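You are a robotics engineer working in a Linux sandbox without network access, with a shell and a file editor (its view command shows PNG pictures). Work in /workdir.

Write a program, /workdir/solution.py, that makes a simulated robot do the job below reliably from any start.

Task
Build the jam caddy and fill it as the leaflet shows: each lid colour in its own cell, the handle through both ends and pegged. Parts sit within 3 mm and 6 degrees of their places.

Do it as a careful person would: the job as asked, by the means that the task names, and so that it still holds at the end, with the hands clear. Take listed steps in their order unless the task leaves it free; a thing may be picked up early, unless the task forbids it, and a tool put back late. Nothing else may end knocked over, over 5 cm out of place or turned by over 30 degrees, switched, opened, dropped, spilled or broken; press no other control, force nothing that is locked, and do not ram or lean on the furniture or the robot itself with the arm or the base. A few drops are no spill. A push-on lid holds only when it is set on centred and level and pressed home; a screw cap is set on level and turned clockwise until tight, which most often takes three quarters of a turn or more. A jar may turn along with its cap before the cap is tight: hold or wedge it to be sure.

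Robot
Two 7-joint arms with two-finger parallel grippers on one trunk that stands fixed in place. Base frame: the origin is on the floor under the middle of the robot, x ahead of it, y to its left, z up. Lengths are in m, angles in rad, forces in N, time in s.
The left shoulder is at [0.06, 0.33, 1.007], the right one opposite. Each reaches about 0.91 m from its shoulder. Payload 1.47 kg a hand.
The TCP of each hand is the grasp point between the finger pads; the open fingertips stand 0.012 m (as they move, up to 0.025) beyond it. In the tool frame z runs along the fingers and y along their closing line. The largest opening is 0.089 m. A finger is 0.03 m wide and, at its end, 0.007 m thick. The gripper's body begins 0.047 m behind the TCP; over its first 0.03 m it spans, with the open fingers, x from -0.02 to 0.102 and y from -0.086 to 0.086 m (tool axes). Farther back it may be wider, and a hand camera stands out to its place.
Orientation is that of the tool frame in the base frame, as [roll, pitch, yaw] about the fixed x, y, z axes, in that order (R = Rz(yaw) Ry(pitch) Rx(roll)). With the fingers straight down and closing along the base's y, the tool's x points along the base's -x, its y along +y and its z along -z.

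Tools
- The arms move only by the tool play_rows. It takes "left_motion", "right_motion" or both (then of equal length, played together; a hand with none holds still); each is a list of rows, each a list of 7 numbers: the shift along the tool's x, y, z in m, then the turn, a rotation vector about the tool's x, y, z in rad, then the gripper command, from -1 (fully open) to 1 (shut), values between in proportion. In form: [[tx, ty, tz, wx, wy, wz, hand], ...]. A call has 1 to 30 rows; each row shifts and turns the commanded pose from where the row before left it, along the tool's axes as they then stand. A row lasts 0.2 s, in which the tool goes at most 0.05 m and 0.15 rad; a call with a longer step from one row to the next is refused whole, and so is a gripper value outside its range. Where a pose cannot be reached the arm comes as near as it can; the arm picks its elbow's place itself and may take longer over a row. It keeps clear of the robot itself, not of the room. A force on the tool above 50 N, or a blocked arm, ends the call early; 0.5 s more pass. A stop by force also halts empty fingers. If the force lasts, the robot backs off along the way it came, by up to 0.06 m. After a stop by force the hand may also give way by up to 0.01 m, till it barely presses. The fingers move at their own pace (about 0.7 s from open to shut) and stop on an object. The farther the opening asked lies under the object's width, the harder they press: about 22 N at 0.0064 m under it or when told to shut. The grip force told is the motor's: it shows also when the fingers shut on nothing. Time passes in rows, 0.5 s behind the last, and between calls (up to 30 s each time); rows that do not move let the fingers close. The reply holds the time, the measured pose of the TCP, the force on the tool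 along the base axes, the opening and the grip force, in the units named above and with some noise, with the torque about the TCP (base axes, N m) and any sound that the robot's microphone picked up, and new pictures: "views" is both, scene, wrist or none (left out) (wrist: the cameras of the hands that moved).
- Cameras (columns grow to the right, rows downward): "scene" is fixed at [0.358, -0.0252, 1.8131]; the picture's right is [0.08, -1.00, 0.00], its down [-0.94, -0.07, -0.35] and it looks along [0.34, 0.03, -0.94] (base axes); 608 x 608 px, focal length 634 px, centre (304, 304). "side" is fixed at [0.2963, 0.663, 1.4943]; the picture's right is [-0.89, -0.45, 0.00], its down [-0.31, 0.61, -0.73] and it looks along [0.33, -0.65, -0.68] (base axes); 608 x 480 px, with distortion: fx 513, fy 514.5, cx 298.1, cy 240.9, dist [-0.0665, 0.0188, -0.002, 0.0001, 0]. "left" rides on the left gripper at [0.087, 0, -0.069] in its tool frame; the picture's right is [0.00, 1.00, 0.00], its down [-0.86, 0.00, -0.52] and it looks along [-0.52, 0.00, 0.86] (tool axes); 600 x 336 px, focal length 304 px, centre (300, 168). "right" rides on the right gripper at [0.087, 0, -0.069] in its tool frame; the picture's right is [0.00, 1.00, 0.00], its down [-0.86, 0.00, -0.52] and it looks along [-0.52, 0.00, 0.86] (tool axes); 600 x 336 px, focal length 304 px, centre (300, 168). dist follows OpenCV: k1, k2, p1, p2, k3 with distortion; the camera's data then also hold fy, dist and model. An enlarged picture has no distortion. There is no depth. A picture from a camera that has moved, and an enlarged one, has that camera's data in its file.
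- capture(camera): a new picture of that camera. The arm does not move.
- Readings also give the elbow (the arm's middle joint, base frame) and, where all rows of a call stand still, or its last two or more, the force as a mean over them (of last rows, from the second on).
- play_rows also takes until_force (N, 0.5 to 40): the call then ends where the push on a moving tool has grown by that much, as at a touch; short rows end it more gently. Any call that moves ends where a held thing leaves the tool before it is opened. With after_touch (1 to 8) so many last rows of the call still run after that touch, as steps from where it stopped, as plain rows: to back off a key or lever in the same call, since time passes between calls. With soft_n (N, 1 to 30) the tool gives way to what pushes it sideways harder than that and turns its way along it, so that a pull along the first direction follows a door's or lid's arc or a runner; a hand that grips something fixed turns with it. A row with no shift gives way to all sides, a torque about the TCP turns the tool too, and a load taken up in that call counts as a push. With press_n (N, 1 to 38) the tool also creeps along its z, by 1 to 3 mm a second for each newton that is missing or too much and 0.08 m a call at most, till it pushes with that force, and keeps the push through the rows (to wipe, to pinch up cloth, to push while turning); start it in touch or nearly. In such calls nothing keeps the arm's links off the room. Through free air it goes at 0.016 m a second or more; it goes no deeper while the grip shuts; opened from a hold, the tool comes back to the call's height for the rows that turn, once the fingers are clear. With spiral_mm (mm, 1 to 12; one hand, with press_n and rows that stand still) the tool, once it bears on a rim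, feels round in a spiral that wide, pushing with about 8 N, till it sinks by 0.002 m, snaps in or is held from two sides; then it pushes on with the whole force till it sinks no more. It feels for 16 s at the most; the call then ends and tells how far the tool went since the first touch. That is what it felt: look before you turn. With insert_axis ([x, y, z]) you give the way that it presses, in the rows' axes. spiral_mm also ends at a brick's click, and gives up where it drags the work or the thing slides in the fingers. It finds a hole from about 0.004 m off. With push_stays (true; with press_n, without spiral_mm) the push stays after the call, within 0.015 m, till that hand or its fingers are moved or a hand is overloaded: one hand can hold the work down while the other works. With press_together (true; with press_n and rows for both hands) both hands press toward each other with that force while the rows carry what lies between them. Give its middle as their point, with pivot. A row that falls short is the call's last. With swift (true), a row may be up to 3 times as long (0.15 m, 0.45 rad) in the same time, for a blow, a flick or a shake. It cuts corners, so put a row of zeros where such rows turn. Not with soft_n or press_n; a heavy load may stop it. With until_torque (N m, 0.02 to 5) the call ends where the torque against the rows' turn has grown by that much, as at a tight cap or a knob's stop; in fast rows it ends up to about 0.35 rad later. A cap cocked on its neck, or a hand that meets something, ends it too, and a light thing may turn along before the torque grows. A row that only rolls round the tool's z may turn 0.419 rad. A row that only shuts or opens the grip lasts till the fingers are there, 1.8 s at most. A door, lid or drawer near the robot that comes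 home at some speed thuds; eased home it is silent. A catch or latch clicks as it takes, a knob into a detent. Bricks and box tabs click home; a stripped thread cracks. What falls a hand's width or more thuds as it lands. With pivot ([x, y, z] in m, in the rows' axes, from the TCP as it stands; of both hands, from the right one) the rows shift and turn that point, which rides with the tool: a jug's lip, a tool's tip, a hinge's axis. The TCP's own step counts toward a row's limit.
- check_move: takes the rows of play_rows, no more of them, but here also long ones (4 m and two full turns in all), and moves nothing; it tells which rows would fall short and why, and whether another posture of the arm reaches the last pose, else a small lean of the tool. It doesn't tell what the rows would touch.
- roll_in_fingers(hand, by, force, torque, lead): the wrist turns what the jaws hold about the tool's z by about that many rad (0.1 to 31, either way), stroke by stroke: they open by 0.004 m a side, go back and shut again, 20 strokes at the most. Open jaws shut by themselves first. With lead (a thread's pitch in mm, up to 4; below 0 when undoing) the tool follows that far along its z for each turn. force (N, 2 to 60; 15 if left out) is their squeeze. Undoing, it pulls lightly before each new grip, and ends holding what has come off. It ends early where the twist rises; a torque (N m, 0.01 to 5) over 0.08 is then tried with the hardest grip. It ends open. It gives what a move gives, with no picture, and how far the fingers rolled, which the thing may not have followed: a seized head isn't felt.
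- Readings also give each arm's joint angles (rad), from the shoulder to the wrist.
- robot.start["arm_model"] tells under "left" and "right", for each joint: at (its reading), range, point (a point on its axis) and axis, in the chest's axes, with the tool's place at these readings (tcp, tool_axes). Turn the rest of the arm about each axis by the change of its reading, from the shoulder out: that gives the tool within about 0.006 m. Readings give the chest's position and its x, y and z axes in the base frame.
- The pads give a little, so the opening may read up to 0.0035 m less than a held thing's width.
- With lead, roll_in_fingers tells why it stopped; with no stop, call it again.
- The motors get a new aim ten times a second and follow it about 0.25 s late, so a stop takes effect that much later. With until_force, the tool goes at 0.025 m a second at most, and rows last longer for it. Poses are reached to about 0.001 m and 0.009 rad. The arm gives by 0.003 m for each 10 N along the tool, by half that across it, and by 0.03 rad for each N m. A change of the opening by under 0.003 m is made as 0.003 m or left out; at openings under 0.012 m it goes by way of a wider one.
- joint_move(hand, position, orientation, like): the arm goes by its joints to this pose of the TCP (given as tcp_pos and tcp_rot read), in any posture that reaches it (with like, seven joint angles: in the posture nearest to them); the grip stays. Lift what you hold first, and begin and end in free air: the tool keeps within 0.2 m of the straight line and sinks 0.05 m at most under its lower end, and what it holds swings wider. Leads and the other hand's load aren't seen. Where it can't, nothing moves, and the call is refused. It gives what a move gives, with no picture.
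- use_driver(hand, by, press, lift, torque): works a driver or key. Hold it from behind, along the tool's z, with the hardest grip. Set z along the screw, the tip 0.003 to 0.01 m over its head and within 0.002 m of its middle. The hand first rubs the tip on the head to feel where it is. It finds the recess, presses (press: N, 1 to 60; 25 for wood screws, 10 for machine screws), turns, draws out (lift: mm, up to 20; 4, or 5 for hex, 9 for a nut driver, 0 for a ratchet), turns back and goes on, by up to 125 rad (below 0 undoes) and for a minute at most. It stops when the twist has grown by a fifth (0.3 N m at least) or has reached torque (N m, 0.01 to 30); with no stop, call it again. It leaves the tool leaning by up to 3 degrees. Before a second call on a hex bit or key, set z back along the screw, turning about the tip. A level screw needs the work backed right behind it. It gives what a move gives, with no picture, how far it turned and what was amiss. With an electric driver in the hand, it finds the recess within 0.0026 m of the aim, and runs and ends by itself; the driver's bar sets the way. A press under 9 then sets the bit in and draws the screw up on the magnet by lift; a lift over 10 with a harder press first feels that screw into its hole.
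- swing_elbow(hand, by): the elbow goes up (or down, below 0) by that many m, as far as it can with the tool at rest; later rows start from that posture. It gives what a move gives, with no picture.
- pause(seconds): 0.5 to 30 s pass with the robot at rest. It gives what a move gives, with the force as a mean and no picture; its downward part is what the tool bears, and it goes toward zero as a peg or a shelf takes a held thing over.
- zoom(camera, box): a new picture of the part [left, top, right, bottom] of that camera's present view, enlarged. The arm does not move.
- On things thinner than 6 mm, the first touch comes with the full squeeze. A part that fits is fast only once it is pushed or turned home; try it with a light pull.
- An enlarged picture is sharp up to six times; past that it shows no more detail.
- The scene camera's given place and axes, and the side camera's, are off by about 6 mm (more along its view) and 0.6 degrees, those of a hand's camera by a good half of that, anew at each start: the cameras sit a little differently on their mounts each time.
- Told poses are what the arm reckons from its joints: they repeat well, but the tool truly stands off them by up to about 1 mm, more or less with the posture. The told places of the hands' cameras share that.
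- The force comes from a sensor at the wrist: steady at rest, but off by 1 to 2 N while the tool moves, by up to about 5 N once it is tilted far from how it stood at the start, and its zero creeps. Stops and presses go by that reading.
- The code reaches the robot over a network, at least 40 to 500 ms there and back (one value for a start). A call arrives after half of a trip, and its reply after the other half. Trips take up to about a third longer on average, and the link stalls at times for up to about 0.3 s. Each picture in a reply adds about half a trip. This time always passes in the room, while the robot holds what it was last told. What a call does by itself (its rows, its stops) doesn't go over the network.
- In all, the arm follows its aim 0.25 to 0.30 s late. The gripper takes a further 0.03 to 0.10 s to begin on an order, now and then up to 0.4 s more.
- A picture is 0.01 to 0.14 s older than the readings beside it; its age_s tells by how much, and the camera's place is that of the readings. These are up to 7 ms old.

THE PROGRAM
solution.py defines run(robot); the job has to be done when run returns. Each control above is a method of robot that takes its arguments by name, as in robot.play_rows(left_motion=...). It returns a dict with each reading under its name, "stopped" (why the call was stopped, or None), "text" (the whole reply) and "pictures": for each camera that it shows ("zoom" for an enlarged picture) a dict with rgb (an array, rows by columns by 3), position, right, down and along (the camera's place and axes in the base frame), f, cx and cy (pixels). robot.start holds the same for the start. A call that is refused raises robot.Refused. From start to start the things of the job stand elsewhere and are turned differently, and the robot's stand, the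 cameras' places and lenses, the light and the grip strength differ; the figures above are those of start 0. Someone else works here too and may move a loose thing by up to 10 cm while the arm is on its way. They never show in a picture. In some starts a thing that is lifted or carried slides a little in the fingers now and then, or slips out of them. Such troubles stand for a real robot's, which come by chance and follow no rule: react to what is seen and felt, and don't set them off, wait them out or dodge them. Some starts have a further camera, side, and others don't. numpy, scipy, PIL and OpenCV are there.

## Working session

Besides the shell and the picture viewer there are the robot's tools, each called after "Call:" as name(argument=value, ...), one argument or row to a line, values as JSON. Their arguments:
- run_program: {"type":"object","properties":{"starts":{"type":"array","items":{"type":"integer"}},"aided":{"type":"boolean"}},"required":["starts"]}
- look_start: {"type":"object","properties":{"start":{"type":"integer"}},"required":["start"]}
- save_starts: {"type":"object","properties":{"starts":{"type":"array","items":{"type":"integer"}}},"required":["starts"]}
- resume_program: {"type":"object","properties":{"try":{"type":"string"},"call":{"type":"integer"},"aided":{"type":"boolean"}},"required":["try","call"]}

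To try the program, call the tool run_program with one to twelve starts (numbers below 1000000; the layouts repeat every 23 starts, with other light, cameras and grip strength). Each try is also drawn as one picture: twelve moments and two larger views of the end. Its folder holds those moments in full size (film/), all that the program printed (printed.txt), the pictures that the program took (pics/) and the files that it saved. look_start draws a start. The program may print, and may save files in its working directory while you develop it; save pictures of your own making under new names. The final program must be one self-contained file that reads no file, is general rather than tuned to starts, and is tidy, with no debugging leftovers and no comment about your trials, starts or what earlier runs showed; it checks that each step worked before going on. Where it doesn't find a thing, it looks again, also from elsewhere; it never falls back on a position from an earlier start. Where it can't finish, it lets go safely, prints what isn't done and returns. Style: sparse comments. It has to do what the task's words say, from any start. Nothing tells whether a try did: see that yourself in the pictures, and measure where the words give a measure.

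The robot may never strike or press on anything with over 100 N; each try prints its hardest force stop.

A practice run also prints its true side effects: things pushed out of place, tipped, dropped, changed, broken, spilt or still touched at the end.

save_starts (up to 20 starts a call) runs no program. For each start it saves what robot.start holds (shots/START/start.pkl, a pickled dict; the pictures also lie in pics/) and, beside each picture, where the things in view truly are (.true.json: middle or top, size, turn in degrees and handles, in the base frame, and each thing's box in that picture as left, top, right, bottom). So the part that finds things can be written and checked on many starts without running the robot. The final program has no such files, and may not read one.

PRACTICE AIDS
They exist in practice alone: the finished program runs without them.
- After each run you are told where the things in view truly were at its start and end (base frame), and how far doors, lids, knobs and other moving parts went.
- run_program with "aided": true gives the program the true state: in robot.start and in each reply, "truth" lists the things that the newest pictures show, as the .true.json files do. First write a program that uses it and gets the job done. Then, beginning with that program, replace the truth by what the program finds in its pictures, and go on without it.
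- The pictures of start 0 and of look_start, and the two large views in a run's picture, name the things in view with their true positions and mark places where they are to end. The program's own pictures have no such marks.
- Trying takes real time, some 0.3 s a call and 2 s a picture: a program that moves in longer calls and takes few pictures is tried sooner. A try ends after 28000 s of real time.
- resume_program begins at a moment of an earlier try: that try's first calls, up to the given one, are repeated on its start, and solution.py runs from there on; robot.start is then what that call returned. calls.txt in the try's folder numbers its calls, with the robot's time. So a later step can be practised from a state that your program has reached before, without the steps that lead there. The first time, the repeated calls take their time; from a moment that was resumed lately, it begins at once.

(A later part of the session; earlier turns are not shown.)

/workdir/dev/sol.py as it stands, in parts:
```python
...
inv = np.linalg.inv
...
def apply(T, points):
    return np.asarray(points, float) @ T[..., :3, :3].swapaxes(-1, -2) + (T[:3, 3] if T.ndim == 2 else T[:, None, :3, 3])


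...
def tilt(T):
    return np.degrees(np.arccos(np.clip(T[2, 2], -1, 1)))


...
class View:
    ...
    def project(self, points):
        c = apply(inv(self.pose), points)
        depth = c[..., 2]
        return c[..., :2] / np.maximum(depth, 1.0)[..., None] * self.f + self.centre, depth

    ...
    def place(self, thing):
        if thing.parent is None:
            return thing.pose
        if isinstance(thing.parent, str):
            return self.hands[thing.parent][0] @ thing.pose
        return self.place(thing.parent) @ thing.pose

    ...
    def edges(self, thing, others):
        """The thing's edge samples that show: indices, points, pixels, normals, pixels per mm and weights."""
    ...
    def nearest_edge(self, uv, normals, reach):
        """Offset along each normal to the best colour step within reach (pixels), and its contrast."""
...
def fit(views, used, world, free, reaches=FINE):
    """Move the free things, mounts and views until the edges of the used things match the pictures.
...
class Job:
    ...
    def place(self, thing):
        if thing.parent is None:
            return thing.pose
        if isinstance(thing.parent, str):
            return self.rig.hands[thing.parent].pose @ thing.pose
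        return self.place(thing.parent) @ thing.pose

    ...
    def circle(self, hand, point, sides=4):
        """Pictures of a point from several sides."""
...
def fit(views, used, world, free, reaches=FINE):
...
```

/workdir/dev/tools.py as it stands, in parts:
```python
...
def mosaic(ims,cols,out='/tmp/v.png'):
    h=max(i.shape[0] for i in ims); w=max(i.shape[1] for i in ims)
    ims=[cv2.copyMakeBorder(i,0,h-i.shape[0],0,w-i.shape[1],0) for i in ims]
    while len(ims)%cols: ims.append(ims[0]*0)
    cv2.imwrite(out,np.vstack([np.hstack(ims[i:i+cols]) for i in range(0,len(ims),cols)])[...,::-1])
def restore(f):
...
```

```bash
cd /workdir && cat src/2_vision.py | sed -n 1,260p
```

```text
# ---------------------------------------------------------------- pictures

# Hue range and saturation range, after balancing on the cream board.
COLOURS = {
    "red": (-14, 13, 0.45, 1), "orange": (15, 40, 0.55, 1), "yellow": (46, 68, 0.42, 1),
    "green": (80, 130, 0.35, 1), "blue": (205, 245, 0.42, 1), "purple": (262, 315, 0.3, 1),
    "wood": (8, 42, 0.24, 1), "pine": (22, 56, 0.13, 0.68), "paint": (85, 175, 0.14, 1),
    "pink": (-14, 10, 0.25, 1), "cream": (-180, 180, 0, 0.16),
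}
LIDS = ("red", "orange", "yellow", "green", "blue", "purple")
OPPONENT = np.array([[0.33, 0.33, 0.33], [1.2, -1.2, 0], [0.7, 0.7, -1.4]], np.float32).T


def sample(image, uv):
    return cv2.remap(image, uv.astype(np.float32), None, cv2.INTER_LINEAR, borderMode=cv2.BORDER_REPLICATE)


class View:
    """One picture, with where its camera and both hands stood."""

    def __init__(self, camera, picture, mount, hands, cream=(1.0, 0.89, 0.7)):
        self.camera, self.mount, self.hands = camera, mount, hands
        self.rgb = np.asarray(picture["rgb"])[..., :3]
        self.told = shift(*np.asarray(picture["position"]) * 1000)
        axes = np.array([picture["right"], picture["down"], picture["along"]]).T
        self.told[:3, :3] = Rotation.from_matrix(axes).as_matrix()
        self.f, self.centre = picture["f"], np.array([picture["cx"], picture["cy"]]) - 0.5
        self.size = np.array(self.rgb.shape[1::-1])
        self.nudge, self.maps = np.eye(4), {}
        self.small = cv2.resize(self.rgb, None, fx=0.125, fy=0.125, interpolation=cv2.INTER_AREA) + 2.0
        self.grid = np.dstack(np.meshgrid(*(np.linspace(0, 1, n) for n in self.small.shape[1::-1])))
        x, y, _ = np.moveaxis(self.ground(self.grid * self.size, BOARD_Z), 2, 0)
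        red, _, blue = np.moveaxis(self.small, 2, 0)
        self.pale = ((x > 500) & (x < 850) & (np.abs(y) < 520) & (self.small.min(2) > 50) & (red < 252)
                     & (blue > 0.5 * red) & (blue < 0.97 * red))
        self.cream = np.median((self.small / red[..., None])[self.pale], 0) if self.pale.mean() > 0.2 else cream
        self.gain = (np.mean(self.cream) / np.array(self.cream)).astype(np.float32)
        self.image = cv2.GaussianBlur(self.rgb.astype(np.float32), (0, 0), 0.7) * self.gain

    @cached_property
    def tones(self):
        """The picture relative to the colour that the board has at each place in it."""
        u, v = 2 * self.grid.reshape(-1, 2).T - 1
        A, logs = np.c_[u * 0 + 1, u, v, u * u, u * v, v * v], np.log(self.small * self.gain).reshape(-1, 3)
        level = np.percentile(logs, 75)
        weight = use = 1.0 * (self.pale.ravel() & (np.ptp(logs, axis=1) < 0.2))
        for spread in (0.15, 0.1, 0.06):
            field = level + A @ np.linalg.solve(A.T @ (A * weight[:, None]) + np.diag([0.3, 1, 1, 2, 2, 2]),
                                                A.T @ ((logs - level) * weight[:, None]))
            weight = use / (1 + (np.abs(logs - field).max(1) / spread) ** 2) ** 2
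        field = np.exp(field).reshape(self.small.shape).astype(np.float32)
        return (self.image + 2) / cv2.resize(field, self.rgb.shape[1::-1])

    @property
    def pose(self):
        return self.told @ self.mount.pose @ self.nudge

    def project(self, points):
        c = apply(inv(self.pose), points)
        depth = c[..., 2]
        return c[..., :2] / np.maximum(depth, 1.0)[..., None] * self.f + self.centre, depth

    def ground(self, uv, z):
        """Where the rays through these pixels meet the level z."""
        T = self.pose
        uv = (np.asarray(uv, float) - self.centre) / self.f
        rays = np.concatenate([uv, np.ones_like(uv[..., :1])], axis=-1) @ T[:3, :3].T
        return T[:3, 3] + rays * ((z - T[2, 3]) / np.minimum(rays[..., 2:], -1e-3))

    def inside(self, uv, border=2):
        return ((uv >= border) & (uv <= self.size - 1 - border)).all(-1)

    def place(self, thing):
        if thing.parent is None:
            return thing.pose
        if isinstance(thing.parent, str):
            return self.hands[thing.parent][0] @ thing.pose
        return self.place(thing.parent) @ thing.pose

    def colour(self, name):
        """How much each pixel is of that colour, from 0 to 1."""
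        if name not in self.maps:
            h0, h1, s0, s1 = COLOURS[name]
            hue, sat, value = cv2.split(cv2.cvtColor(self.tones, cv2.COLOR_RGB2HSV))
            off = np.abs(wrap(hue - (h0 + h1) / 2)) - (h1 - h0) / 2
            if name == "pine":
                sat = sat + 0.15 * np.log(value)
            self.maps[name] = (np.clip(1 - off / 6, 0, 1) * np.clip(0.5 + (sat - s0) / (0.8 * s0 + 1e-6), 0, 1)
                               * np.clip(1 - (sat - s1) / 0.1, 0, 1) * np.clip(value / 0.05 - 1, 0, 1))
        return self.maps[name]

    def outlines(self, shape, T):
        """Each solid's outline in pixels."""
        out = []
        for solid in shape.solids:
            uv, depth = self.project(apply(T, solid))
            if depth.min() > 12:
                out.append(cv2.convexHull(uv.clip(-20000, 20000).astype(np.float32))[:, 0])
        return out

    def cover(self, placed, grow=0):
        mask = np.zeros(self.rgb.shape[:2], np.uint8)
        for shape, T in placed:
            for outline in self.outlines(shape, T):
                cv2.fillConvexPoly(mask, (outline * 8).round().astype(np.int32), 1, shift=3)
        return cv2.dilate(mask, np.ones((2 * grow + 1,) * 2, np.uint8)) > 0

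    def hand_shapes(self):
        return [(hand_at(opening), T) for T, opening in self.hands.values()]

    def unhidden(self, X, thing, others):
        """Which of the thing's points are in the picture, with nothing else in front."""
        uv, depth = self.project(X)
        keep, eye = self.inside(uv, 5) & (depth > 30), self.pose[:3, 3]
        blockers = [(o.shape, self.place(o), -0.2 if o.parent is thing else 0.6) for o in others if o is not thing]
        for other, placed, margin in blockers + [(s, p, 1.2) for s, p in self.hand_shapes()]:
            back = inv(placed)
            keep[keep] = ~other.hides(apply(back, X[keep]), apply(back, eye), margin)
        return keep

    def tint(self, thing, others):
        """How much each visible sample of the thing has its colour."""
        X = apply(self.place(thing), MARKS.get(thing.kind, thing.shape).core)
        column, row = self.project(X[self.unhidden(X, thing, others)])[0].round().astype(int).T
        return self.colour(thing.colour)[row, column]

    def edges(self, thing, others):
        """The thing's edge samples that show: indices, points, pixels, normals, pixels per mm and weights."""
        shape, T = thing.shape, self.place(thing)
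        eye = apply(inv(T), self.pose[:3, 3])
        rays = eye - shape.points
        rays /= norm(rays, axis=1)[:, None]
        a, b = (rays * shape.n1).sum(1), (rays * shape.n2).sum(1)
        outline = a * b < 0
        k = np.flatnonzero((outline | (shape.sharp & (a > 0.1) & (b > 0.1)))
                           & (np.abs((rays * shape.tangents).sum(1)) < 0.96))
        k = k[~shape.hides(shape.points[k], eye, -0.2)]
        X = apply(T, shape.points[k])
        uv, depth = self.project(X)
        keep = self.unhidden(X, thing, others) & (X[:, 2] > BOARD_Z + 2.5)
        k, X, uv, depth = k[keep], X[keep], uv[keep], depth[keep]
        along = self.project(X + 0.1 * shape.tangents[k] @ T[:3, :3].T)[0] - uv
        normals = np.c_[-along[:, 1], along[:, 0]] / norm(along, axis=1)[:, None]
        return k, X, uv, normals, self.f / depth, np.where(outline[k], 1.0, 0.5) * shape.weight[k]

    def nearest_edge(self, uv, normals, reach):
        """Offset along each normal to the best colour step within reach (pixels), and its contrast."""
        d = span(np.ceil(reach.max()) + 1.5, 0.5)
        tangents = np.c_[normals[:, 1], -normals[:, 0]]
        profile = 0
        for side in (-1.5, 0, 1.5):
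            q = (uv[:, None] + normals[:, None] * d[:, None] + side * tangents[:, None]).astype(np.float32)
            profile = profile + cv2.remap(self.image, q[..., 0], q[..., 1], cv2.INTER_CUBIC,
                                          borderMode=cv2.BORDER_REPLICATE) / 3
        step = norm((profile[:, 2:] - profile[:, :-2]) @ OPPONENT, axis=2)
        contrast = step[:, 1:-1] / (profile[:, 2:-2].mean(2) + 25)
        peak = (step[:, 1:-1] >= step[:, 2:]) & (step[:, 1:-1] > step[:, :-2])
        d = d[2:-2]
        score = peak * np.minimum(contrast, 0.2 + 0.2 * contrast) * np.exp(-(d / reach[:, None]) ** 2)
        k, i = score.argmax(1), np.arange(len(uv))
        a, b, c = step[i, k], step[i, k + 1], step[i, k + 2]
        found = (score[i, k] > 0) & (np.abs(d[k]) < 1.5 * reach)
        return (d[k] + 0.25 * (a - c) / np.minimum(a - 2 * b + c, -1e-6)) * found, contrast[i, k] * found


class Mount:
    """How a camera truly sits, against where it is told to be."""

    def __init__(self):
        self.pose = np.eye(4)


FINE = (2.5, 2, 1.5, 1.2, 0.9, 0.7, 0.6)
COARSE = (6, 5, 4, 3) + FINE


def fit(views, used, world, free, reaches=FINE):
    """Move the free things, mounts and views until the edges of the used things match the pictures.

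    free maps each of them to the spread of its six degrees of freedom, in its own axes.
    Returns, for each used thing, the share of its edge samples that match and their whole weight.
    """
    slot = {key: slice(6 * i, 6 * i + 6) for i, key in enumerate(free)}
    field = {key: "nudge" if isinstance(key, View) else "pose" for key in free}
    first = {key: getattr(key, field[key]).copy() for key in free}
    stiffness = np.concatenate([1 / np.maximum(np.array(s, float), 1e-4) ** 2 for s in free.values()] or [[]])
    tally = {}

    def slopes(T, X, direction):
        local, pull = apply(inv(T), X), direction @ T[:3, :3]
        return np.c_[pull, np.radians(np.cross(local, pull))]

    for reach in reaches:
        rows = []
        for view, thing in itertools.product(views, used):
            k, X, uv, normals, scale, weight = view.edges(thing, world)
            if len(k) < 4:
                continue
            window = np.maximum(reach * scale, 1.5)
            offset, contrast = view.nearest_edge(uv, normals, window)
            camera = view.pose
            across = np.c_[normals, -((uv - view.centre) / view.f * normals).sum(1)] @ camera[:3, :3].T
            J = np.zeros((len(k), len(stiffness)))
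            link = thing
            while isinstance(link, Thing):
                if link in slot:
                    J[:, slot[link]] = slopes(view.place(link), X, across)
                link = link.parent
            for key in (view, view.mount):
                if key in slot:
                    J[:, slot[key]] = -slopes(camera, X, across)
            noise = 2.5 ** 2 * (0.2 ** 2 + (0.25 / scale) ** 2)
            rows.append((J, offset / scale, weight * np.clip(contrast / 0.12, 0, 1) ** 2 / noise,
                         0.45 * window / scale, contrast, weight, np.full(len(k), used.index(thing)),
                         np.maximum(0.6, 0.8 / scale)))
        if not rows:
            return {thing: (0.0, 0) for thing in used}
        J, miss, trust, width, contrast, weight, owner, allowed = (np.concatenate(c) for c in zip(*rows))
        delta = np.zeros(len(stiffness))
        if free:
            drift = np.concatenate([untwist(inv(first[key]) @ getattr(key, field[key])) for key in free])
            for _ in range(6):
                w = trust / (1 + ((miss - J @ delta) / width) ** 2) ** 2
                delta = np.linalg.solve(J.T @ (J * w[:, None]) + np.diag(stiffness),
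                                        J.T @ (w * miss) - stiffness * drift)
            for key in free:
                setattr(key, field[key], getattr(key, field[key]) @ twist(delta[slot[key]]))
        good = (np.abs(miss - J @ delta) < allowed) & (contrast > 0.05)
        for i, thing in enumerate(used):
            total = weight[owner == i].sum()
            tally[thing] = (weight[good & (owner == i)].sum() / max(total, 1e-6), total)
    return tally


def plainest(views, thing, world, poses):
    """The one of these poses, all near the thing's own in attitude, at which its edges show best."""
    score = np.zeros(len(poses))
    for view in views:
        k, _, _, normals, scale, weight = view.edges(thing, world)
        every = slice(None, None, 1 + len(k) // 300)
        k, side, weight = k[every], (normals * np.maximum(scale, 1)[:, None])[every], weight[every] * every.step
        for i in range(0, len(poses) if len(k) else 0, 1000):
            placed = view.place(thing) @ inv(thing.pose) @ poses[i:i + 1000]
            uv = view.project(apply(placed, thing.shape.points[k]))[0]
            a, b = (sample(view.image, uv + s * side) for s in BOTH)
            contrast = norm((a - b) @ OPPONENT, axis=2) / ((a + b).mean(2) / 2 + 25)
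            score[i:i + 1000] += np.minimum(contrast, 0.2) @ weight
    return poses[score.argmax()]


def scan(views, thing, world, *ranges):
    """The thing's pose, shifted and turned about its middle over these six ranges, whose edges show best."""
    moves = twist(np.array(list(itertools.product(*(np.atleast_1d(r) for r in ranges))), float))
    return plainest(views, thing, world, thing.pose @ about(thing.shape.middle, moves))


def tinted(views, thing, world):
    tint = np.concatenate([view.tint(thing, world) for view in views])
    return tint.sum() / (len(tint) + 2)
```

```bash
cd /workdir && cat dev/show.py; sed -n 1,60p dev/tools.py; f=runs/020_start69/log.txt; tail -12 $f | cut -c1-250
```

```text
from tools import *
import glob
run=sys.argv[1]; ims=[]; z=float(sys.argv[2])
for n in sys.argv[3:]:
    f=f'/workdir/runs/{run}/'+(f'fit{int(n):03d}.pkl' if n.isdigit() else f'sight{int(n[1:]):03d}.pkl')
    V,U,W,free,re=restore(f)
    if re: print(n,[(t.name,round(a,2),b) for t,(a,b) in fit(V,U,W,free,re).items()])
    for v in V:
        im=cv2.resize(v.rgb,None,fx=z,fy=z,interpolation=cv2.INTER_CUBIC)
        for t in U:
            k,X,uv,nn,sc,w=v.edges(t,W)
            if len(k)==0: continue
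            off,c=v.nearest_edge(uv,nn,np.maximum(.7*sc,1.5))
            for a,o,cc,s in zip((uv+.5)*z-.5,off,c,sc):
                cv2.circle(im,(int(a[0]*16),int(a[1]*16)),10,(0,255,0) if abs(o/s)<max(.4,.6/s) and cc>.05 else (255,0,255),-1,cv2.LINE_AA,4)
        cv2.putText(im,n+v.camera[0],(3,15),0,.55,(255,255,0),2); ims.append(im)
mosaic(ims,2 if z>1.2 else 3 if z>.8 else 4)
import sys,pickle; sys.path.insert(0,'/workdir/dev')
from sol import *
np.set_printoptions(precision=2,suppress=True,linewidth=170)
def hands_of(st):
    out={}
    for h in ('left','right'):
        T=shift(*np.array(st[h+'_tcp_pos'])*1000); T[:3,:3]=Rotation.from_euler('xyz',st[h+'_tcp_rot']).as_matrix()
        out[h]=(T,st[h+'_width']*1000)
    return out
def load(f,mounts):
    p=pickle.load(open(f,'rb')); return View(p['cam'],p,mounts[p['cam']],hands_of(p['state']))
def overlay(v,used,world,hand=False):
    im=v.rgb.copy()
    if hand:
        for s,T in v.hand_shapes():
            for o in v.outlines(s,T): cv2.polylines(im,[o.astype(np.int32)],True,(0,255,255),1)
    for t in used:
        k,X,uv,n,sc,w=v.edges(t,world)
        if len(k)==0: continue
        off,c=v.nearest_edge(uv,n,np.maximum(.7*sc,1.5))
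        for a,o,cc,s in zip(uv,off,c,sc):
            cv2.circle(im,(int(a[0]*16),int(a[1]*16)),10,(0,255,0) if abs(o/s)<max(.4,.6/s) and cc>.05 else (255,0,255),-1,cv2.LINE_AA,4)
    return im
def mosaic(ims,cols,out='/tmp/v.png'):
    h=max(i.shape[0] for i in ims); w=max(i.shape[1] for i in ims)
    ims=[cv2.copyMakeBorder(i,0,h-i.shape[0],0,w-i.shape[1],0) for i in ims]
    while len(ims)%cols: ims.append(ims[0]*0)
    cv2.imwrite(out,np.vstack([np.hstack(ims[i:i+cols]) for i in range(0,len(ims),cols)])[...,::-1])
def restore(f):
    d=pickle.load(open(f,'rb')); mounts={}; views=[]
    for s in d['views']:
        m=mounts.setdefault(s['camera'],Mount()); m.pose=s['mount']; T=s['told']
        p=dict(rgb=cv2.imdecode(s['rgb'],1),position=T[:3,3]/1000,right=T[:3,0],down=T[:3,1],along=T[:3,2],f=s['f'],cx=s['centre'][0]+.5,cy=s['centre'][1]+.5)
        v=View(s['camera'],p,m,s['hands'],s['cream']); v.nudge=s['nudge']; views.append(v)
    W=[Thing(k,p,c,HOLDERS[h[0]] if h else None,par) for k,p,c,par,h in d['world']]
    for t in W:
        if isinstance(t.parent,int): t.parent=W[t.parent]
    used=[W[i] for i in d.get('used',[])]
    free={(W[k] if a=='thing' else views[k] if a=='view' else mounts[k]):s for (a,k),s in d.get('free',[])}
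    return views,used,W,free,d.get('reaches')
class FakeRobot:
    def __init__(s,n): s.start=pickle.load(open(f'/workdir/shots/{n}/start.pkl','rb'))
def job_from(f,start=0):
    V,U,W,free,re=restore(f); job=Job(FakeRobot(start)); job.world=W
    job.frame=[t for t in W if t.kind=='frame'][0]; job.board=W[0]
    for h,(T,o) in V[0].hands.items(): H=job.rig.hands[h]; H.pose=H.aim=T; H.opening=o
    return job,V,U,W
clear_hands  [call 638, 2048s]
  #639 play_ l (619.1,-106.5,948.5 h-150.14 t154.6) w88.4 F[-0.39 -0.23  0.16] sp31 j7 1.2 ey109   
  #640 play_ l (619.1,-106.5,948.5 h-150.14 t154.6) w88.4 F[-0.4  -0.25  0.16] sp31 j7 1.2 ey109 10  
  #641 play_ l (400.7,147.2,903.8 h89.93 t179.5) w88.4 F[ 0.1 -0.1  0.4] sp309 j7 -0.9 ey369   
  #642 joint l (400.5,149.8,850.4 h89.93 t179.8) w88.4 F[-0.3 -0.2  0.5] sp327 j7 -1.1 ey320   
  #643 play_ l (400.2,150.0,850.2 h89.93 t179.8) w88.4 F[-0.55  0.07  0.47] sp327 j7 -1.1 ey320   
  #644 play_ r (533.9,-251.2,979.5 h66.03 t155.9) w88.8 F[ 0.72  0.4  -0.18] sp257 j7 1.8 ey-340   
  #645 play_ r (533.9,-251.2,979.6 h66.03 t155.9) w88.8 F[ 0.74  0.41 -0.18] sp257 j7 1.8 ey-340 10  
  #646 play_ r (407.3,-157.4,912.4 h-102.72 t177.9) w88.8 F[ 0.5 -0.1 -0.3] sp295 j7 -0.8 ey-335   
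  #647 play_ r (399.2,-151.6,907.9 h-89.47 t179.7) w88.8 F[1.  0.6 0.1] sp307 j7 -1.1 ey-339   
  #648 joint r (400.1,-149.6,850.2 h-89.99 t179.7) w88.8 F[1.1 0.2 0.3] sp327 j7 -1.1 ey-320   
  #649 play_ r (399.9,-149.9,850.1 h-89.99 t179.8) w88.8 F[1.01 0.17 0.27] sp327 j7 -1.1 ey-320   
```

```bash
cd /workdir && sed -n 160,267p src/1_geometry.py; sed -n 260,341p src/2_vision.py | head -20
```

```text
def apart(shape, A, B):
    return norm(apply(A, shape.corners) - apply(B, shape.corners), axis=1).max()


# The caddy's axes: x across it (away from the robot), y along it, z up from its underside.
BOARD_Z = 731.0
FLOOR, WALL, PEAK = 8.0, 46.0, 127.8
GABLE_IN, GABLE_OUT = 85.4, 93.3
SLAT_X, NOTCH_Y, CELL_X, CELL_Y = 59.15, 27.85, 30.8, 55.65
NOTCH_Z, HOLE_Z, PEG_Y = 17.0, 108.7, 102.0
PLANK_H, JAR_H, PEG_SHAFT, PEG_H = 34.0, 58.0, 22.0, 40.0
BOTH = (1, -1)


def frame_solids():
    solids = [box(-70.4, 70.4, -GABLE_OUT, GABLE_OUT, 0, FLOOR)]
    for s in BOTH:
        inner, outer, rib = s * GABLE_IN, s * GABLE_OUT, s * 80.5
        solids += [box(-70.2, 70.2, inner, outer, FLOOR, WALL),
                   prism([(-52.3, WALL), (52.3, WALL), (22, 99.9), (-22, 99.9)], inner, outer),
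                   prism([(-22, 117.5), (22, 117.5), (15, PEAK), (-15, PEAK)], inner, outer)]
        for t in BOTH:
            solids += [box(t * 63.3, t * 70.2, rib, inner, FLOOR, WALL),
                       box(t * 6.5, t * 55.0, rib, inner, FLOOR, WALL),
                       box(t * 8.6, t * 22, inner, outer, 99.9, 117.5)]
    return solids


def rails(inner, half_length):
    return Shape([box(s * inner, s * (inner + 6.8), -half_length, half_length, 0, 12) for s in BOTH])


SHAPES = {
    "board": Shape([box(-260, 260, -470, 470, -9, 0)], step=40),
    "frame": Shape(frame_solids()),
    "slat": Shape([np.vstack([box(-3.4, 3.4, -83.7, 83.7, 1, 33), box(-2.4, 2.4, -84.7, 84.7, 1, 33),
                              box(-2.4, 2.4, -83.7, 83.7, 0, PLANK_H)])]),
    "long divider": Shape([box(-5.9, 5.9, -84.7, 84.7, 0, 16.7), box(-5.9, 5.9, -24.2, 24.2, 16.7, PLANK_H)]
                          + [box(-5.9, 5.9, s * 31.5, s * 84.7, 16.7, PLANK_H) for s in BOTH]),
    "short divider": Shape([box(-2.9, 2.9, -54.5, 54.5, 17.3, PLANK_H)]
                           + [box(-2.9, 2.9, s * 6.6, s * 54.5, 0, 17.3) for s in BOTH]),
    "jar": Shape([lathe((21, 0), (23, 2), (23, 43), (21, 45)), lathe((23, 45), (23, 57.3), (22.3, JAR_H))]),
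    "handle": Shape([np.vstack([box(-8, 8, -116.7, 116.7, 2.1, 13.9), box(-5.9, 5.9, -116.7, 116.7, 0, 16),
                                box(-5.7, 5.7, -119, 119, 3.5, 12.5), box(-4.5, 4.5, -119, 119, 2.3, 13.7)])],
                    rings=[((0, s * PEG_Y, z), 3.3, up) for s in BOTH for z, up in ((16, 1), (0, -1))]),
    "peg": Shape([lathe((2, 0), (3, 2), (3, PEG_SHAFT), sides=16),
                  lathe((6.8, PEG_SHAFT), (6.8, PEG_H - 1.3), (5.5, PEG_H), sides=24)], step=1.0),
}
ROUND = ("jar", "peg")
# What bears a round thing's colour: the lid, the head.
MARKS = {"jar": Shape(SHAPES["jar"].solids[1:]), "peg": Shape(SHAPES["peg"].solids[1:])}
HOLDERS = {
    "slat": rails(4.4, 50), "long divider": rails(6.9, 50), "short divider": rails(3.9, 40),
    "handle": Shape([box(-15, 15, s * 66, s * 77, -10, 0) for s in BOTH]),
    "peg": Shape([lathe((10.5, -1), (10.5, 20))]),
}
# The standing leaflet and the wall on the right, in the board's axes.
SURROUNDINGS = Shape([prism([(75, 0), (220, 275), (230, 0)], -215, 215), box(-500, 300, -560, -520, 0, 700)], step=40)

# ---------------------------------------------------------------- the hand

OPEN = 89.0
POINT_DOWN = turn(y=180)
HAND_CAMERA = shift(87, 0, -69) @ turn(y=-31.21) @ turn(z=90)


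def tip_reach(opening):
    """How far the fingertips stand beyond the TCP."""
    return np.sqrt(58 ** 2 - (opening / 2 - 7) ** 2) - 33.1


@lru_cache(maxsize=None)
def hand_shape(opening):
    y, z = opening / 2, tip_reach(opening)
    corner_y, corner_z = np.interp(opening, (0, 46, OPEN), (55, 73, 87)), np.interp(opening, (0, OPEN), (-36, -62))
    solids = [np.vstack([box(-21, 21, -48, 48, -47, -48), box(-29, 29, -50, 50, -90, -91),
                         box(-38, 38, -44, 44, -145, -146)]),
              lathe((46, -146), (50, -290), sides=8),
              box(-56, -28, -17, 17, -120, -79),
              prism([(95, -63), (111, -86), (88, -98), (74, -75)], -14, 14),
              prism([(33, -126), (33, -112), (80, -82), (87, -92)], -6, 6)]
    for s in BOTH:
        knuckle = box(-1, 1, s * (y + 3), s * (y + 18), z - 52, z - 37)
        solids += [box(-15.5, 15.5, s * y, s * (y + 6.5), z - 38, z),
                   box(-8.5, 8.5, s * (y + 5), s * (y + 12.5), z - 40, z - 7),
                   np.vstack([knuckle * (13, 1, 1), box(-13, 13, s * 12, s * 28, -60, -55)]),
                   np.vstack([knuckle * (8, 1, 1),
                              box(-8, 8, s * (corner_y - 10), s * corner_y, corner_z - 8, corner_z + 3),
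                              box(-8, 8, s * 44, s * 50, corner_z - 25, corner_z - 20)])]
    return Shape(solids, step=4.0)


def hand_at(opening):
    return hand_shape(int(round(np.clip(opening, 0, OPEN))))


class Thing:
    """pose is in the axes of parent (the robot if None, a hand's name, another thing); goal in those of base."""

    def __init__(self, kind, pose, colour=None, shape=None, parent=None):
        self.kind, self.pose, self.colour, self.parent = kind, pose, colour, parent
        self.shape = shape or SHAPES[kind]
        self.name = f"{colour} jar" if kind == "jar" else kind
        self.base = self.goal = None
        self.misses = 0




def settle(views, thing, world, starts, spread):
    """Fit one thing from each start and keep the best. Returns the shares of its edges and colour that show."""
    results = []
    for thing.pose, reaches in starts:
        share, weight = fit(views, [thing], world, {thing: spread}, reaches)[thing]
        results.append((share * weight / (weight + 1), tinted(views, thing, world), thing.pose))
    share, tint, thing.pose = max(results, key=lambda r: r[0] + 0.3 * r[1])
    return share, tint


def spot(view, shape, like, known, guess, reach, turns=(0,), cell=1.5):
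    """Slide and turn the shape's outline over a colour map, near the guess.

    like is the map; known marks the pixels that count. Returns the score and pose of each peak, best first.
    """
    middle = apply(guess, shape.middle)
    level = middle[2]
    candidates = []
```

```bash
cd /workdir/dev && cat > pegv.py <<'E'
from tools import *
run=sys.argv[1]; ims=[]; S=330
for n in sys.argv[2:]:
    V,U,W,free,re=restore(f'/workdir/runs/{run}/fit{int(n):03d}.pkl')
    print(n,[(t.name,round(a,2),round(b)) for t,(a,b) in fit(V,U,W,free,re).items()])
    peg=[t for t in U if t.kind=='peg'][0]; fr=[t for t in U if t.kind=='frame'][0]
    for t in U: 
        if t is not fr: T=inv(fr.pose)@V[0].place(t); print('   ',t.name,T[:3,3].round(1),round(tilt(T),1))
    for v in V:
        c,d=v.project(apply(v.place(peg),(0,0,18))); z=S/(75*v.f/d)
        M=np.array([[z,0,S/2-z*c[0]],[0,z,S/2-z*c[1]]])
        im=cv2.warpAffine(v.rgb,M,(S,S),flags=cv2.INTER_CUBIC)
        for t in U:
            k,X,uv,nn,sc,w=v.edges(t,W)
            if len(k)==0: continue
            off,cc=v.nearest_edge(uv,nn,np.maximum(.7*sc,1.5))
            for a,o,q,s in zip(uv*z+M[:,2],off,cc,sc):
                cv2.circle(im,(int(a[0]*16),int(a[1]*16)),16,(0,255,0) if abs(o/s)<max(.4,.6/s) and q>.05 else (255,0,255),-1,cv2.LINE_AA,4)
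        cv2.putText(im,n+v.camera[0],(3,15),0,.55,(255,255,0),2); ims.append(im)
mosaic(ims,3 if len(ims)<10 else 6 if len(ims)>12 else 3)
E
python pegv.py 020_start69 48 50 51 54; ls ../runs/020_start69 | tail -32 | tr '\n' ' '; grep -n "fit5[4-9]\|TROUBLE\|=>  peg" ../runs/020_start69/log.txt | cut -c1-220
```

```text
 fit1 frame 0.83/1050.0 d[-1.22 -0.31 -0.4   0.    0.    0.05] peg 0.69/118.0 d[-0.06  0.46 -1.26 -1.46 -0.14  0.  ] handle 0.95/508.5455844122716 d[-0.13  0.14  0.1  -0.03 -0.12  0.01] nudge 0.44 1.47 0.57
48 [('frame', np.float64(0.83), 1050), ('peg', np.float64(0.69), 118), ('handle', np.float64(0.95), 509)]
    peg [ -0.3  99.2 122.4] 5.7
    handle [ -0.4   0.6 100.3] 0.5
 fit2 frame 0.84/997.5 d[-1.29 -0.71 -0.26  0.    0.    0.04] peg 0.83/105.0 d[ 0.01  0.32 -1.39 -1.38 -0.17 -0.  ] handle 0.95/516.5455844122716 d[-0.02  0.11  0.04 -0.04 -0.03 -0.02] nudge 0.32 1.54 0.71
50 [('frame', np.float64(0.84), 998), ('peg', np.float64(0.83), 105), ('handle', np.float64(0.95), 517)]
    peg [ -0.1 100.6 120.4] 4.0
    handle [ -0.4   1.2 100.4] 0.5
 fit3 frame 0.84/1062.0 d[-1.16 -0.25 -0.45  0.    0.    0.05] peg 0.62/79.0 d[ 0.02 -0.11 -0.46 -0.03  0.56  0.01] handle 0.96/506.2426406871193 d[ 0.25  1.06 -0.18 -0.04  0.32 -0.2 ] nudge 0.46 1.39 0.53
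51 [('frame', np.float64(0.84), 1062), ('peg', np.float64(0.62), 79), ('handle', np.float64(0.96), 506)]
    peg [ -0.5 102.3  94.7] 1.2
    handle [ -0.1   2.2 100.2] 0.8
 fit4 frame 0.81/1138.5 d[ 0.08 -0.65 -0.22  0.    0.    0.01] peg 0.80/70.68216772838707 d[-0.02 -0.44 -0.71 -1.15 -0.03 -0.  ] handle 0.93/527.2955844122715 d[ 0.02  0.12 -0.03 -0.05 -0.05 -0.02] nudge 0.21 1.15 0.46
54 [('frame', np.float64(0.81), 1138), ('peg', np.float64(0.8), 71), ('handle', np.float64(0.93), 527)]
    peg [ -0.2 -98.6 123.3] 0.2
    handle [ -0.1   2.5 100.3] 0.4
sight036.pkl sight037.pkl sight047.pkl sight048.pkl sight061.pkl sight062.pkl sight075.pkl sight076.pkl sight086.pkl sight087.pkl sight088.pkl sight089.pkl sight090.pkl sight091.pkl sight101.pkl sight102.pkl sight112.pkl sight113.pkl sight123.pkl sight124.pkl sight134.pkl sight135.pkl sight145.pkl sight146.pkl sight156.pkl sight157.pkl sight176.pkl sight177.pkl sight193.pkl sight194.pkl solution.py texts.txt 707:   =>  peg (-0.5,102.3,94.7 h-0.30 t1.2) misfit 2.3
740: fit54 frame 0.81/1138.5 d[ 0.08 -0.65 -0.22  0.    0.    0.01] peg 0.80/70.68216772838707 d[-0.02 -0.44 -0.71 -1.15 -0.03 -0.  ] handle 0.93/527.2955844122715 d[ 0.02  0.12 -0.03 -0.05 -0.05 -0.02] nudge 0.21 1.15 0
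761: fit55 frame 0.85/1250.5 d[ 0.18 -0.28 -0.2   0.   -0.    0.01] peg 0.51/84.0 d[ 0.33 -0.43 -0.56  0.06 -0.19  0.01] handle 0.80/559.3941125496954 d[-0.11  0.62  0.18 -0.08  0.07  0.14] nudge 0.21 0.81 0.57
762:   =>  peg (0.9,-98.5,96.8 h-0.17 t0.7) misfit 2.4
```

View /tmp/v.png

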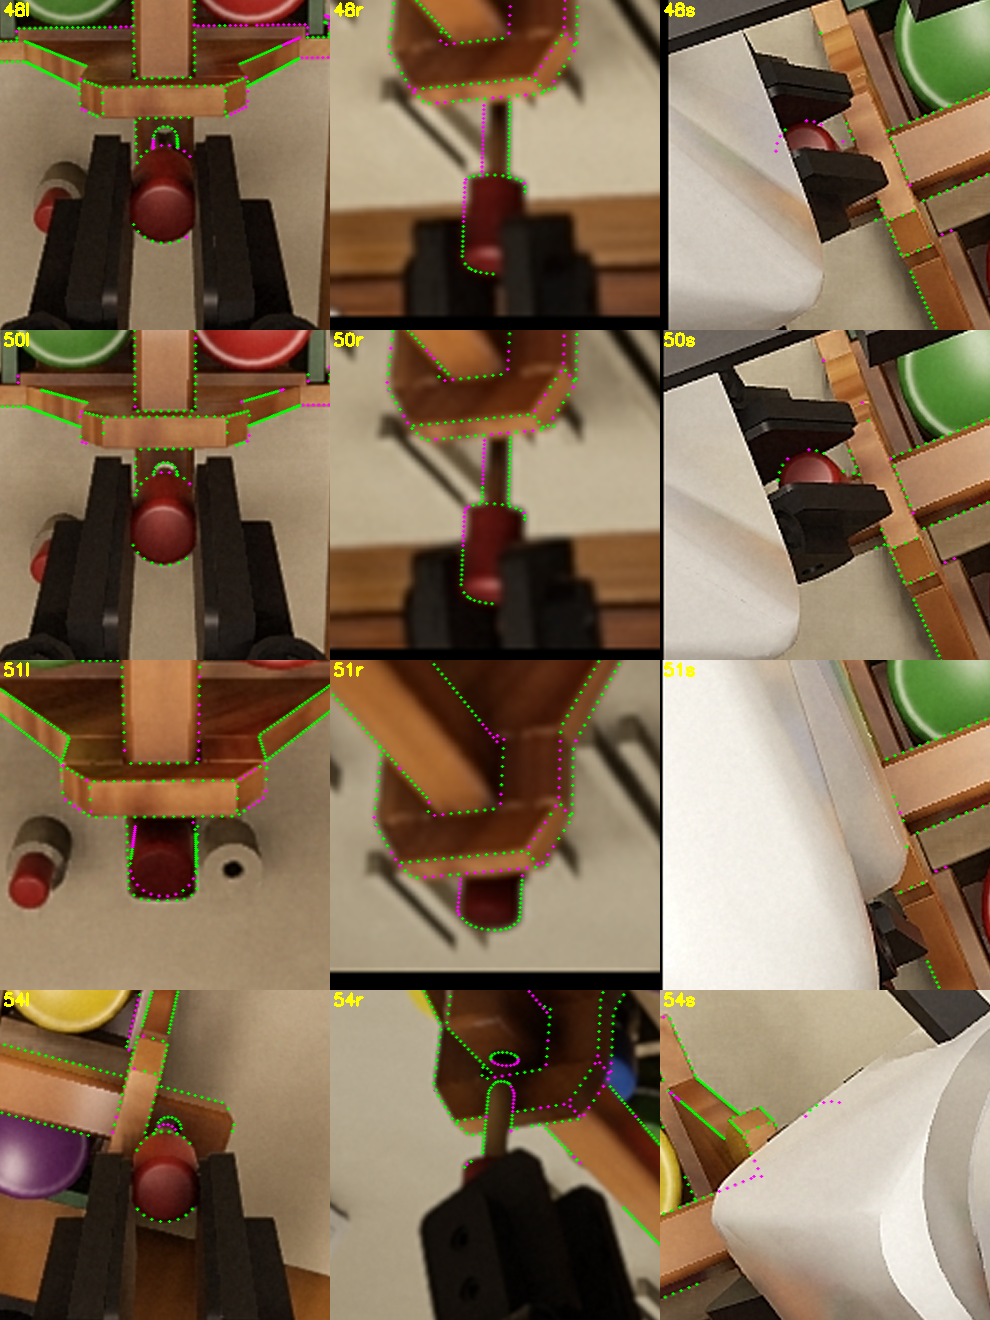

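```bash
cd /workdir && ls runs/020_start57 | grep -v "pkl" | tr '\n' ' '; ls runs/020_start57/film | tr '\n' ' '; echo; grep -il "click" runs/020_*/texts.txt | wc -l; grep -i "click\|thud\|heard" runs/020_start5[5-9]/texts.txt | grep -o "heard[^\]]*$\|.\{30\}click.\{30\}" | sort | uniq -c | head; for s in 55 56 57 58 59 60 61 62 63 69 70 71; do echo "== $s"; f=runs/020_start$s/log.txt; n=$(grep -n "^set_in peg" $f | head -1 | cut -d: -f1); tail -n +$((n-1)) $f | grep "=>\|eased\|TROUBLE\|^ease\|^press" | cut -c1-90 | sed 's/\[call.*//' | tr -s ' \n' ' ' | cut -c1-700; echo; done
```

```text
calls.txt film film.png log.txt pics printed.txt solution.py texts.txt 00_0s.png 01_20s.png 02_69s.png 03_103s.png 04_150s.png 05_193s.png 06_269s.png 07_335s.png 08_466s.png 09_578s.png 10_752s.png 11_797s.png 
0
== 55
 => handle (0.1,-0.4,100.1 h0.22 t0.3) misfit 1.0 ease left eased True press_home left peg => peg (-0.2,100.2,94.1 h-0.05 t0.2) misfit 0.8 TROUBLE the fingers do not get hold of the peg ease left eased True press_home left peg => peg (1.5,-101.1,93.9 h0.43 t0.5) misfit 1.0 

== 56
 => handle (0.1,-0.0,100.0 h0.17 t0.1) misfit 0.9 ease left eased True press_home left peg => peg (-0.0,100.5,95.4 h0.02 t0.4) misfit 1.6 ease left eased True press_home left peg => peg (-0.2,-100.8,93.9 h0.15 t0.2) misfit 1.7 

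== 57
 => handle (-0.0,-0.0,100.5 h0.21 t0.3) misfit 0.8 ease left eased True press_home left peg => peg (-0.5,102.2,93.9 h-0.10 t1.2) misfit 0.7 ease left eased True press_home left peg => peg (0.0,-100.1,94.0 h0.20 t0.5) misfit 0.6 

== 58
 => handle (-0.1,-0.3,100.3 h-0.07 t0.5) misfit 0.9 ease left eased True press_home left peg => peg (1.0,101.7,94.3 h-0.33 t0.2) misfit 0.6 ease left eased True press_home left peg => peg (-0.8,-102.1,94.2 h-0.20 t0.5) misfit 0.5 

== 59
 => handle (0.1,-0.0,100.1 h0.01 t0.7) misfit 0.8 ease left eased True press_home left peg => peg (1.1,101.2,94.0 h-0.16 t0.2) misfit 0.8 ease left eased True press_home left peg => peg (0.8,-102.8,94.2 h0.16 t0.3) misfit 0.7 

== 60
 => handle (0.1,-0.5,100.1 h-0.26 t0.9) misfit 1.3 ease left eased True press_home left peg => peg (-0.9,102.2,94.0 h-0.06 t1.8) misfit 1.1 ease left eased True press_home left peg => peg (0.9,-100.6,93.9 h0.10 t0.4) misfit 0.4 

== 61
 => handle (0.2,0.6,100.3 h0.09 t1.0) misfit 1.2 ease left eased True press_home left peg => peg (1.1,102.7,93.8 h-0.15 t0.1) misfit 1.2 ease left eased True press_home left peg TROUBLE the peg does not sit in its place TROUBLE the fingers do not get hold of the peg TROUBLE the fingers do not get hold of the peg TROUBLE the peg is not to be found TROUBLE the peg is not to be found TROUBLE the peg is not to be seen 

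== 62
 => handle (0.5,-0.1,100.0 h-0.05 t0.4) misfit 1.1 ease left eased True press_home left peg => peg (-0.8,100.5,94.7 h-0.05 t1.1) misfit 1.9 ease left eased True press_home left peg => peg (-0.7,-103.2,94.1 h-0.14 t0.1) misfit 0.3 

== 63
 => handle (-0.2,-0.3,100.0 h-0.21 t0.2) misfit 1.0 ease left eased True press_home left peg => peg (-1.1,101.0,93.8 h-0.13 t1.3) misfit 1.1 ease left eased True press_home left peg => peg (0.9,-103.2,94.1 h0.17 t0.8) misfit 0.7 

== 69
 => handle (-0.6,0.7,100.2 h0.05 t0.4) misfit 1.2 ease left eased False ease left eased True press_home left peg => peg (-0.5,102.3,94.7 h-0.30 t1.2) misfit 2.3 ease left eased True ease left eased True press_home left peg => peg (0.9,-98.5,96.8 h-0.17 t0.7) misfit 2.4 

== 70
 => handle (0.4,-0.2,100.1 h-0.03 t0.2) misfit 0.8 ease left eased True press_home left peg => peg (0.1,102.1,93.7 h0.06 t0.4) misfit 0.7 ease left eased True press_home left peg => peg (1.5,-102.8,94.2 h0.25 t1.0) misfit 1.0 

== 71
 => handle (-0.2,0.3,100.2 h0.01 t0.2) misfit 0.8 ease left eased True press_home left peg => peg (-1.1,103.2,93.8 h0.20 t1.3) misfit 0.9 ease left eased True press_home left peg TROUBLE the peg is not where it should be TROUBLE the peg has slipped from the fingers TROUBLE there is no way to take the peg TROUBLE there is no way to take the peg TROUBLE there is no way to take the peg TROUBLE there is no way to take the peg 
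```

```bash
cd /workdir/dev && python pegv.py 020_start57 49 52 2>&1 | grep -v "^ fit"; ls ../runs/020_start57/*.json ../runs/020_start57/*.txt; grep -n "fit\(4[6-9]\|5[0-9]\)" ../runs/020_start57/log.txt | cut -c1-20 | tr '\n' ' '
```

```text
49 [('frame', np.float64(0.9), 1110), ('peg', np.float64(0.83), 75), ('handle', np.float64(0.98), 484)]
    peg [ -0.5 102.2  93.9] 1.2
    handle [  0.1   0.3 100.2] 0.7
52 [('frame', np.float64(0.8), 1264), ('peg', np.float64(0.97), 78), ('handle', np.float64(0.95), 524)]
    peg [   0.  -100.1   94. ] 0.5
    handle [  0.    1.4 100.1] 0.2
../runs/020_start57/calls.txt
../runs/020_start57/log.txt
../runs/020_start57/printed.txt
../runs/020_start57/texts.txt
551: fit46 frame 0.9 571: fit47 frame 0.9 576: fit48 frame 0.9 596: fit49 frame 0.9 614: fit50 frame 0.8 619: fit51 frame 0.8 650: fit52 frame 0.8 ls: cannot access '../runs/020_start57/*.json': No such file or directory
```

View /tmp/v.png

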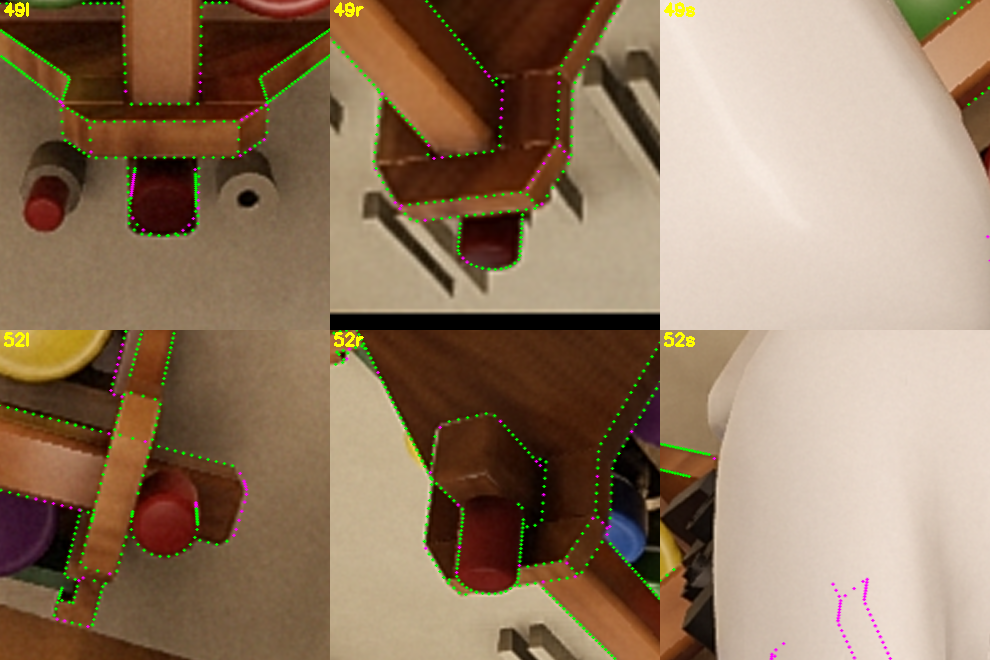

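View /workdir/runs/020_start57/film.png

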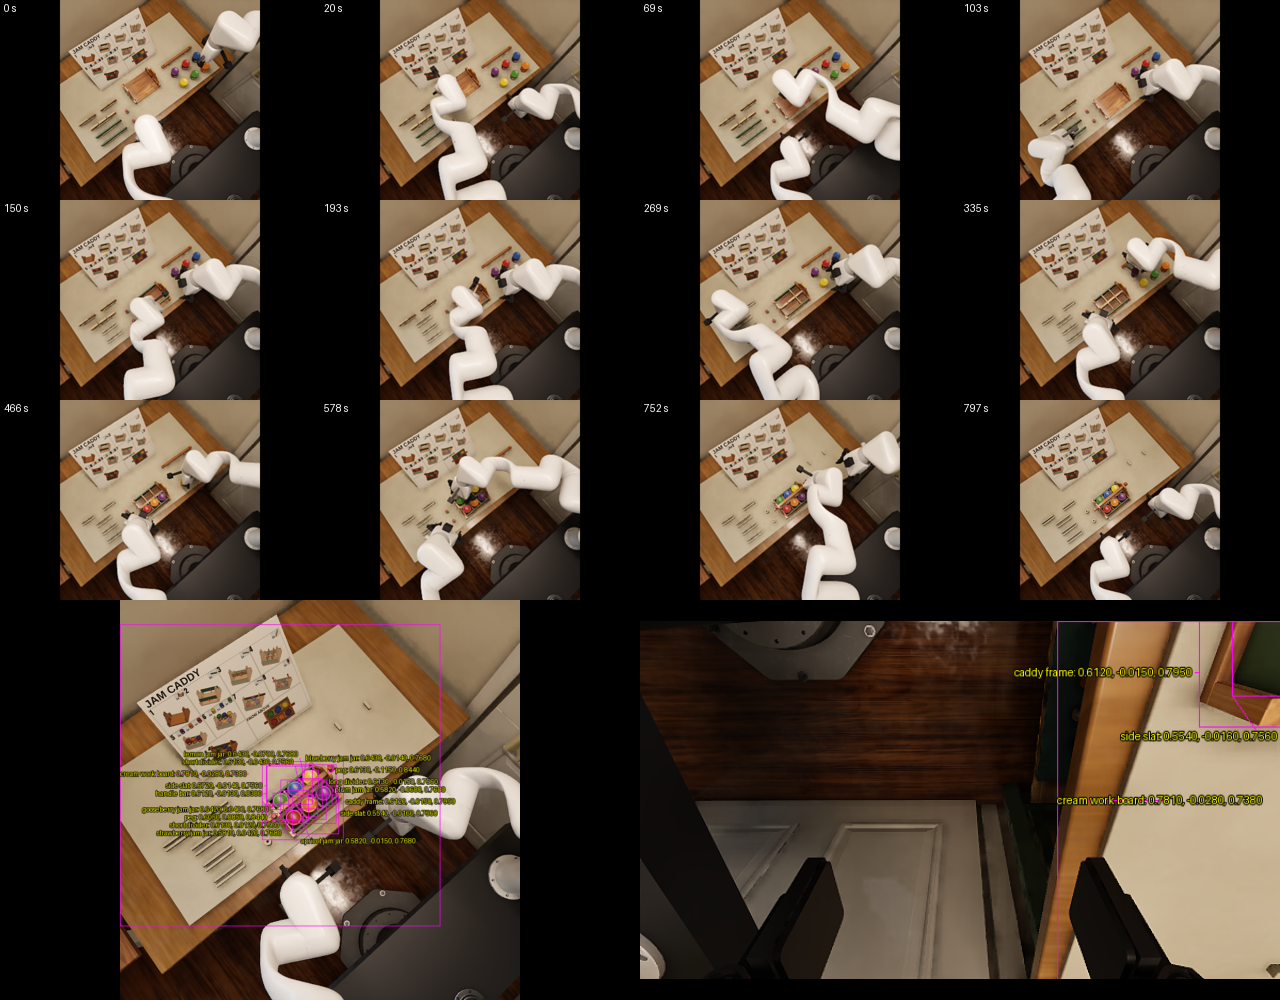

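```bash
cd /workdir && python -c "
import cv2,numpy as np
im=cv2.imread('runs/020_start57/film/11_797s.png'); print(im.shape)
c=im[230:380,190:340]; cv2.imwrite('/tmp/v.png',cv2.resize(c,None,fx=6,fy=6,interpolation=cv2.INTER_CUBIC))"; ls runs/020_start57/pics | tail -4; grep -o "truth.*" runs/020_start57/texts.txt | tail -1 | cut -c1-300; tail -1 runs/020_start57/texts.txt | cut -c1-300
```

```text
(400, 640, 3)
600_zoom.json
600_zoom.png
601_zoom.json
601_zoom.png
chest axes: [[1.0, 0.0, 0.0], [0.0, 1.0, 0.0], [0.0, 0.0, 1.0]]
```

```bash
cd /workdir/dev && python - <<'E'
from tools import *
V,U,W,free,re=restore('/workdir/runs/020_start57/fit052.pkl')
fit(V,U,W,free,re)
pegs=[t for t in W if t.kind=='peg']; ims=[]; S=450
for v in V:
    peg=[p for p in pegs if p not in U][0]
    c,d=v.project(apply(v.place(peg),(0,0,25))); z=S/(90*v.f/d)
    M=np.array([[z,0,S/2-z*c[0]],[0,z,S/2-z*c[1]]])
    im=cv2.warpAffine(v.rgb,M,(S,S),flags=cv2.INTER_CUBIC)
    k,X,uv,nn,sc,w=v.edges(peg,W)
    for a in uv*z+M[:,2]: cv2.circle(im,(int(a[0]*16),int(a[1]*16)),16,(0,255,0),-1,cv2.LINE_AA,4)
    ims.append(im)
mosaic(ims,3)
E
```

```text
 fit1 frame 0.80/1264.0 d[ 0.39 -0.83 -0.26 -0.   -0.    0.01] peg 0.97/78.0 d[-0.46  0.02 -0.53  0.3   0.26  0.01] handle 0.95/524.3941125496954 d[-0.2   1.36  0.13  0.06  0.24  0.32] nudge 0.31 1.23 0.55
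```

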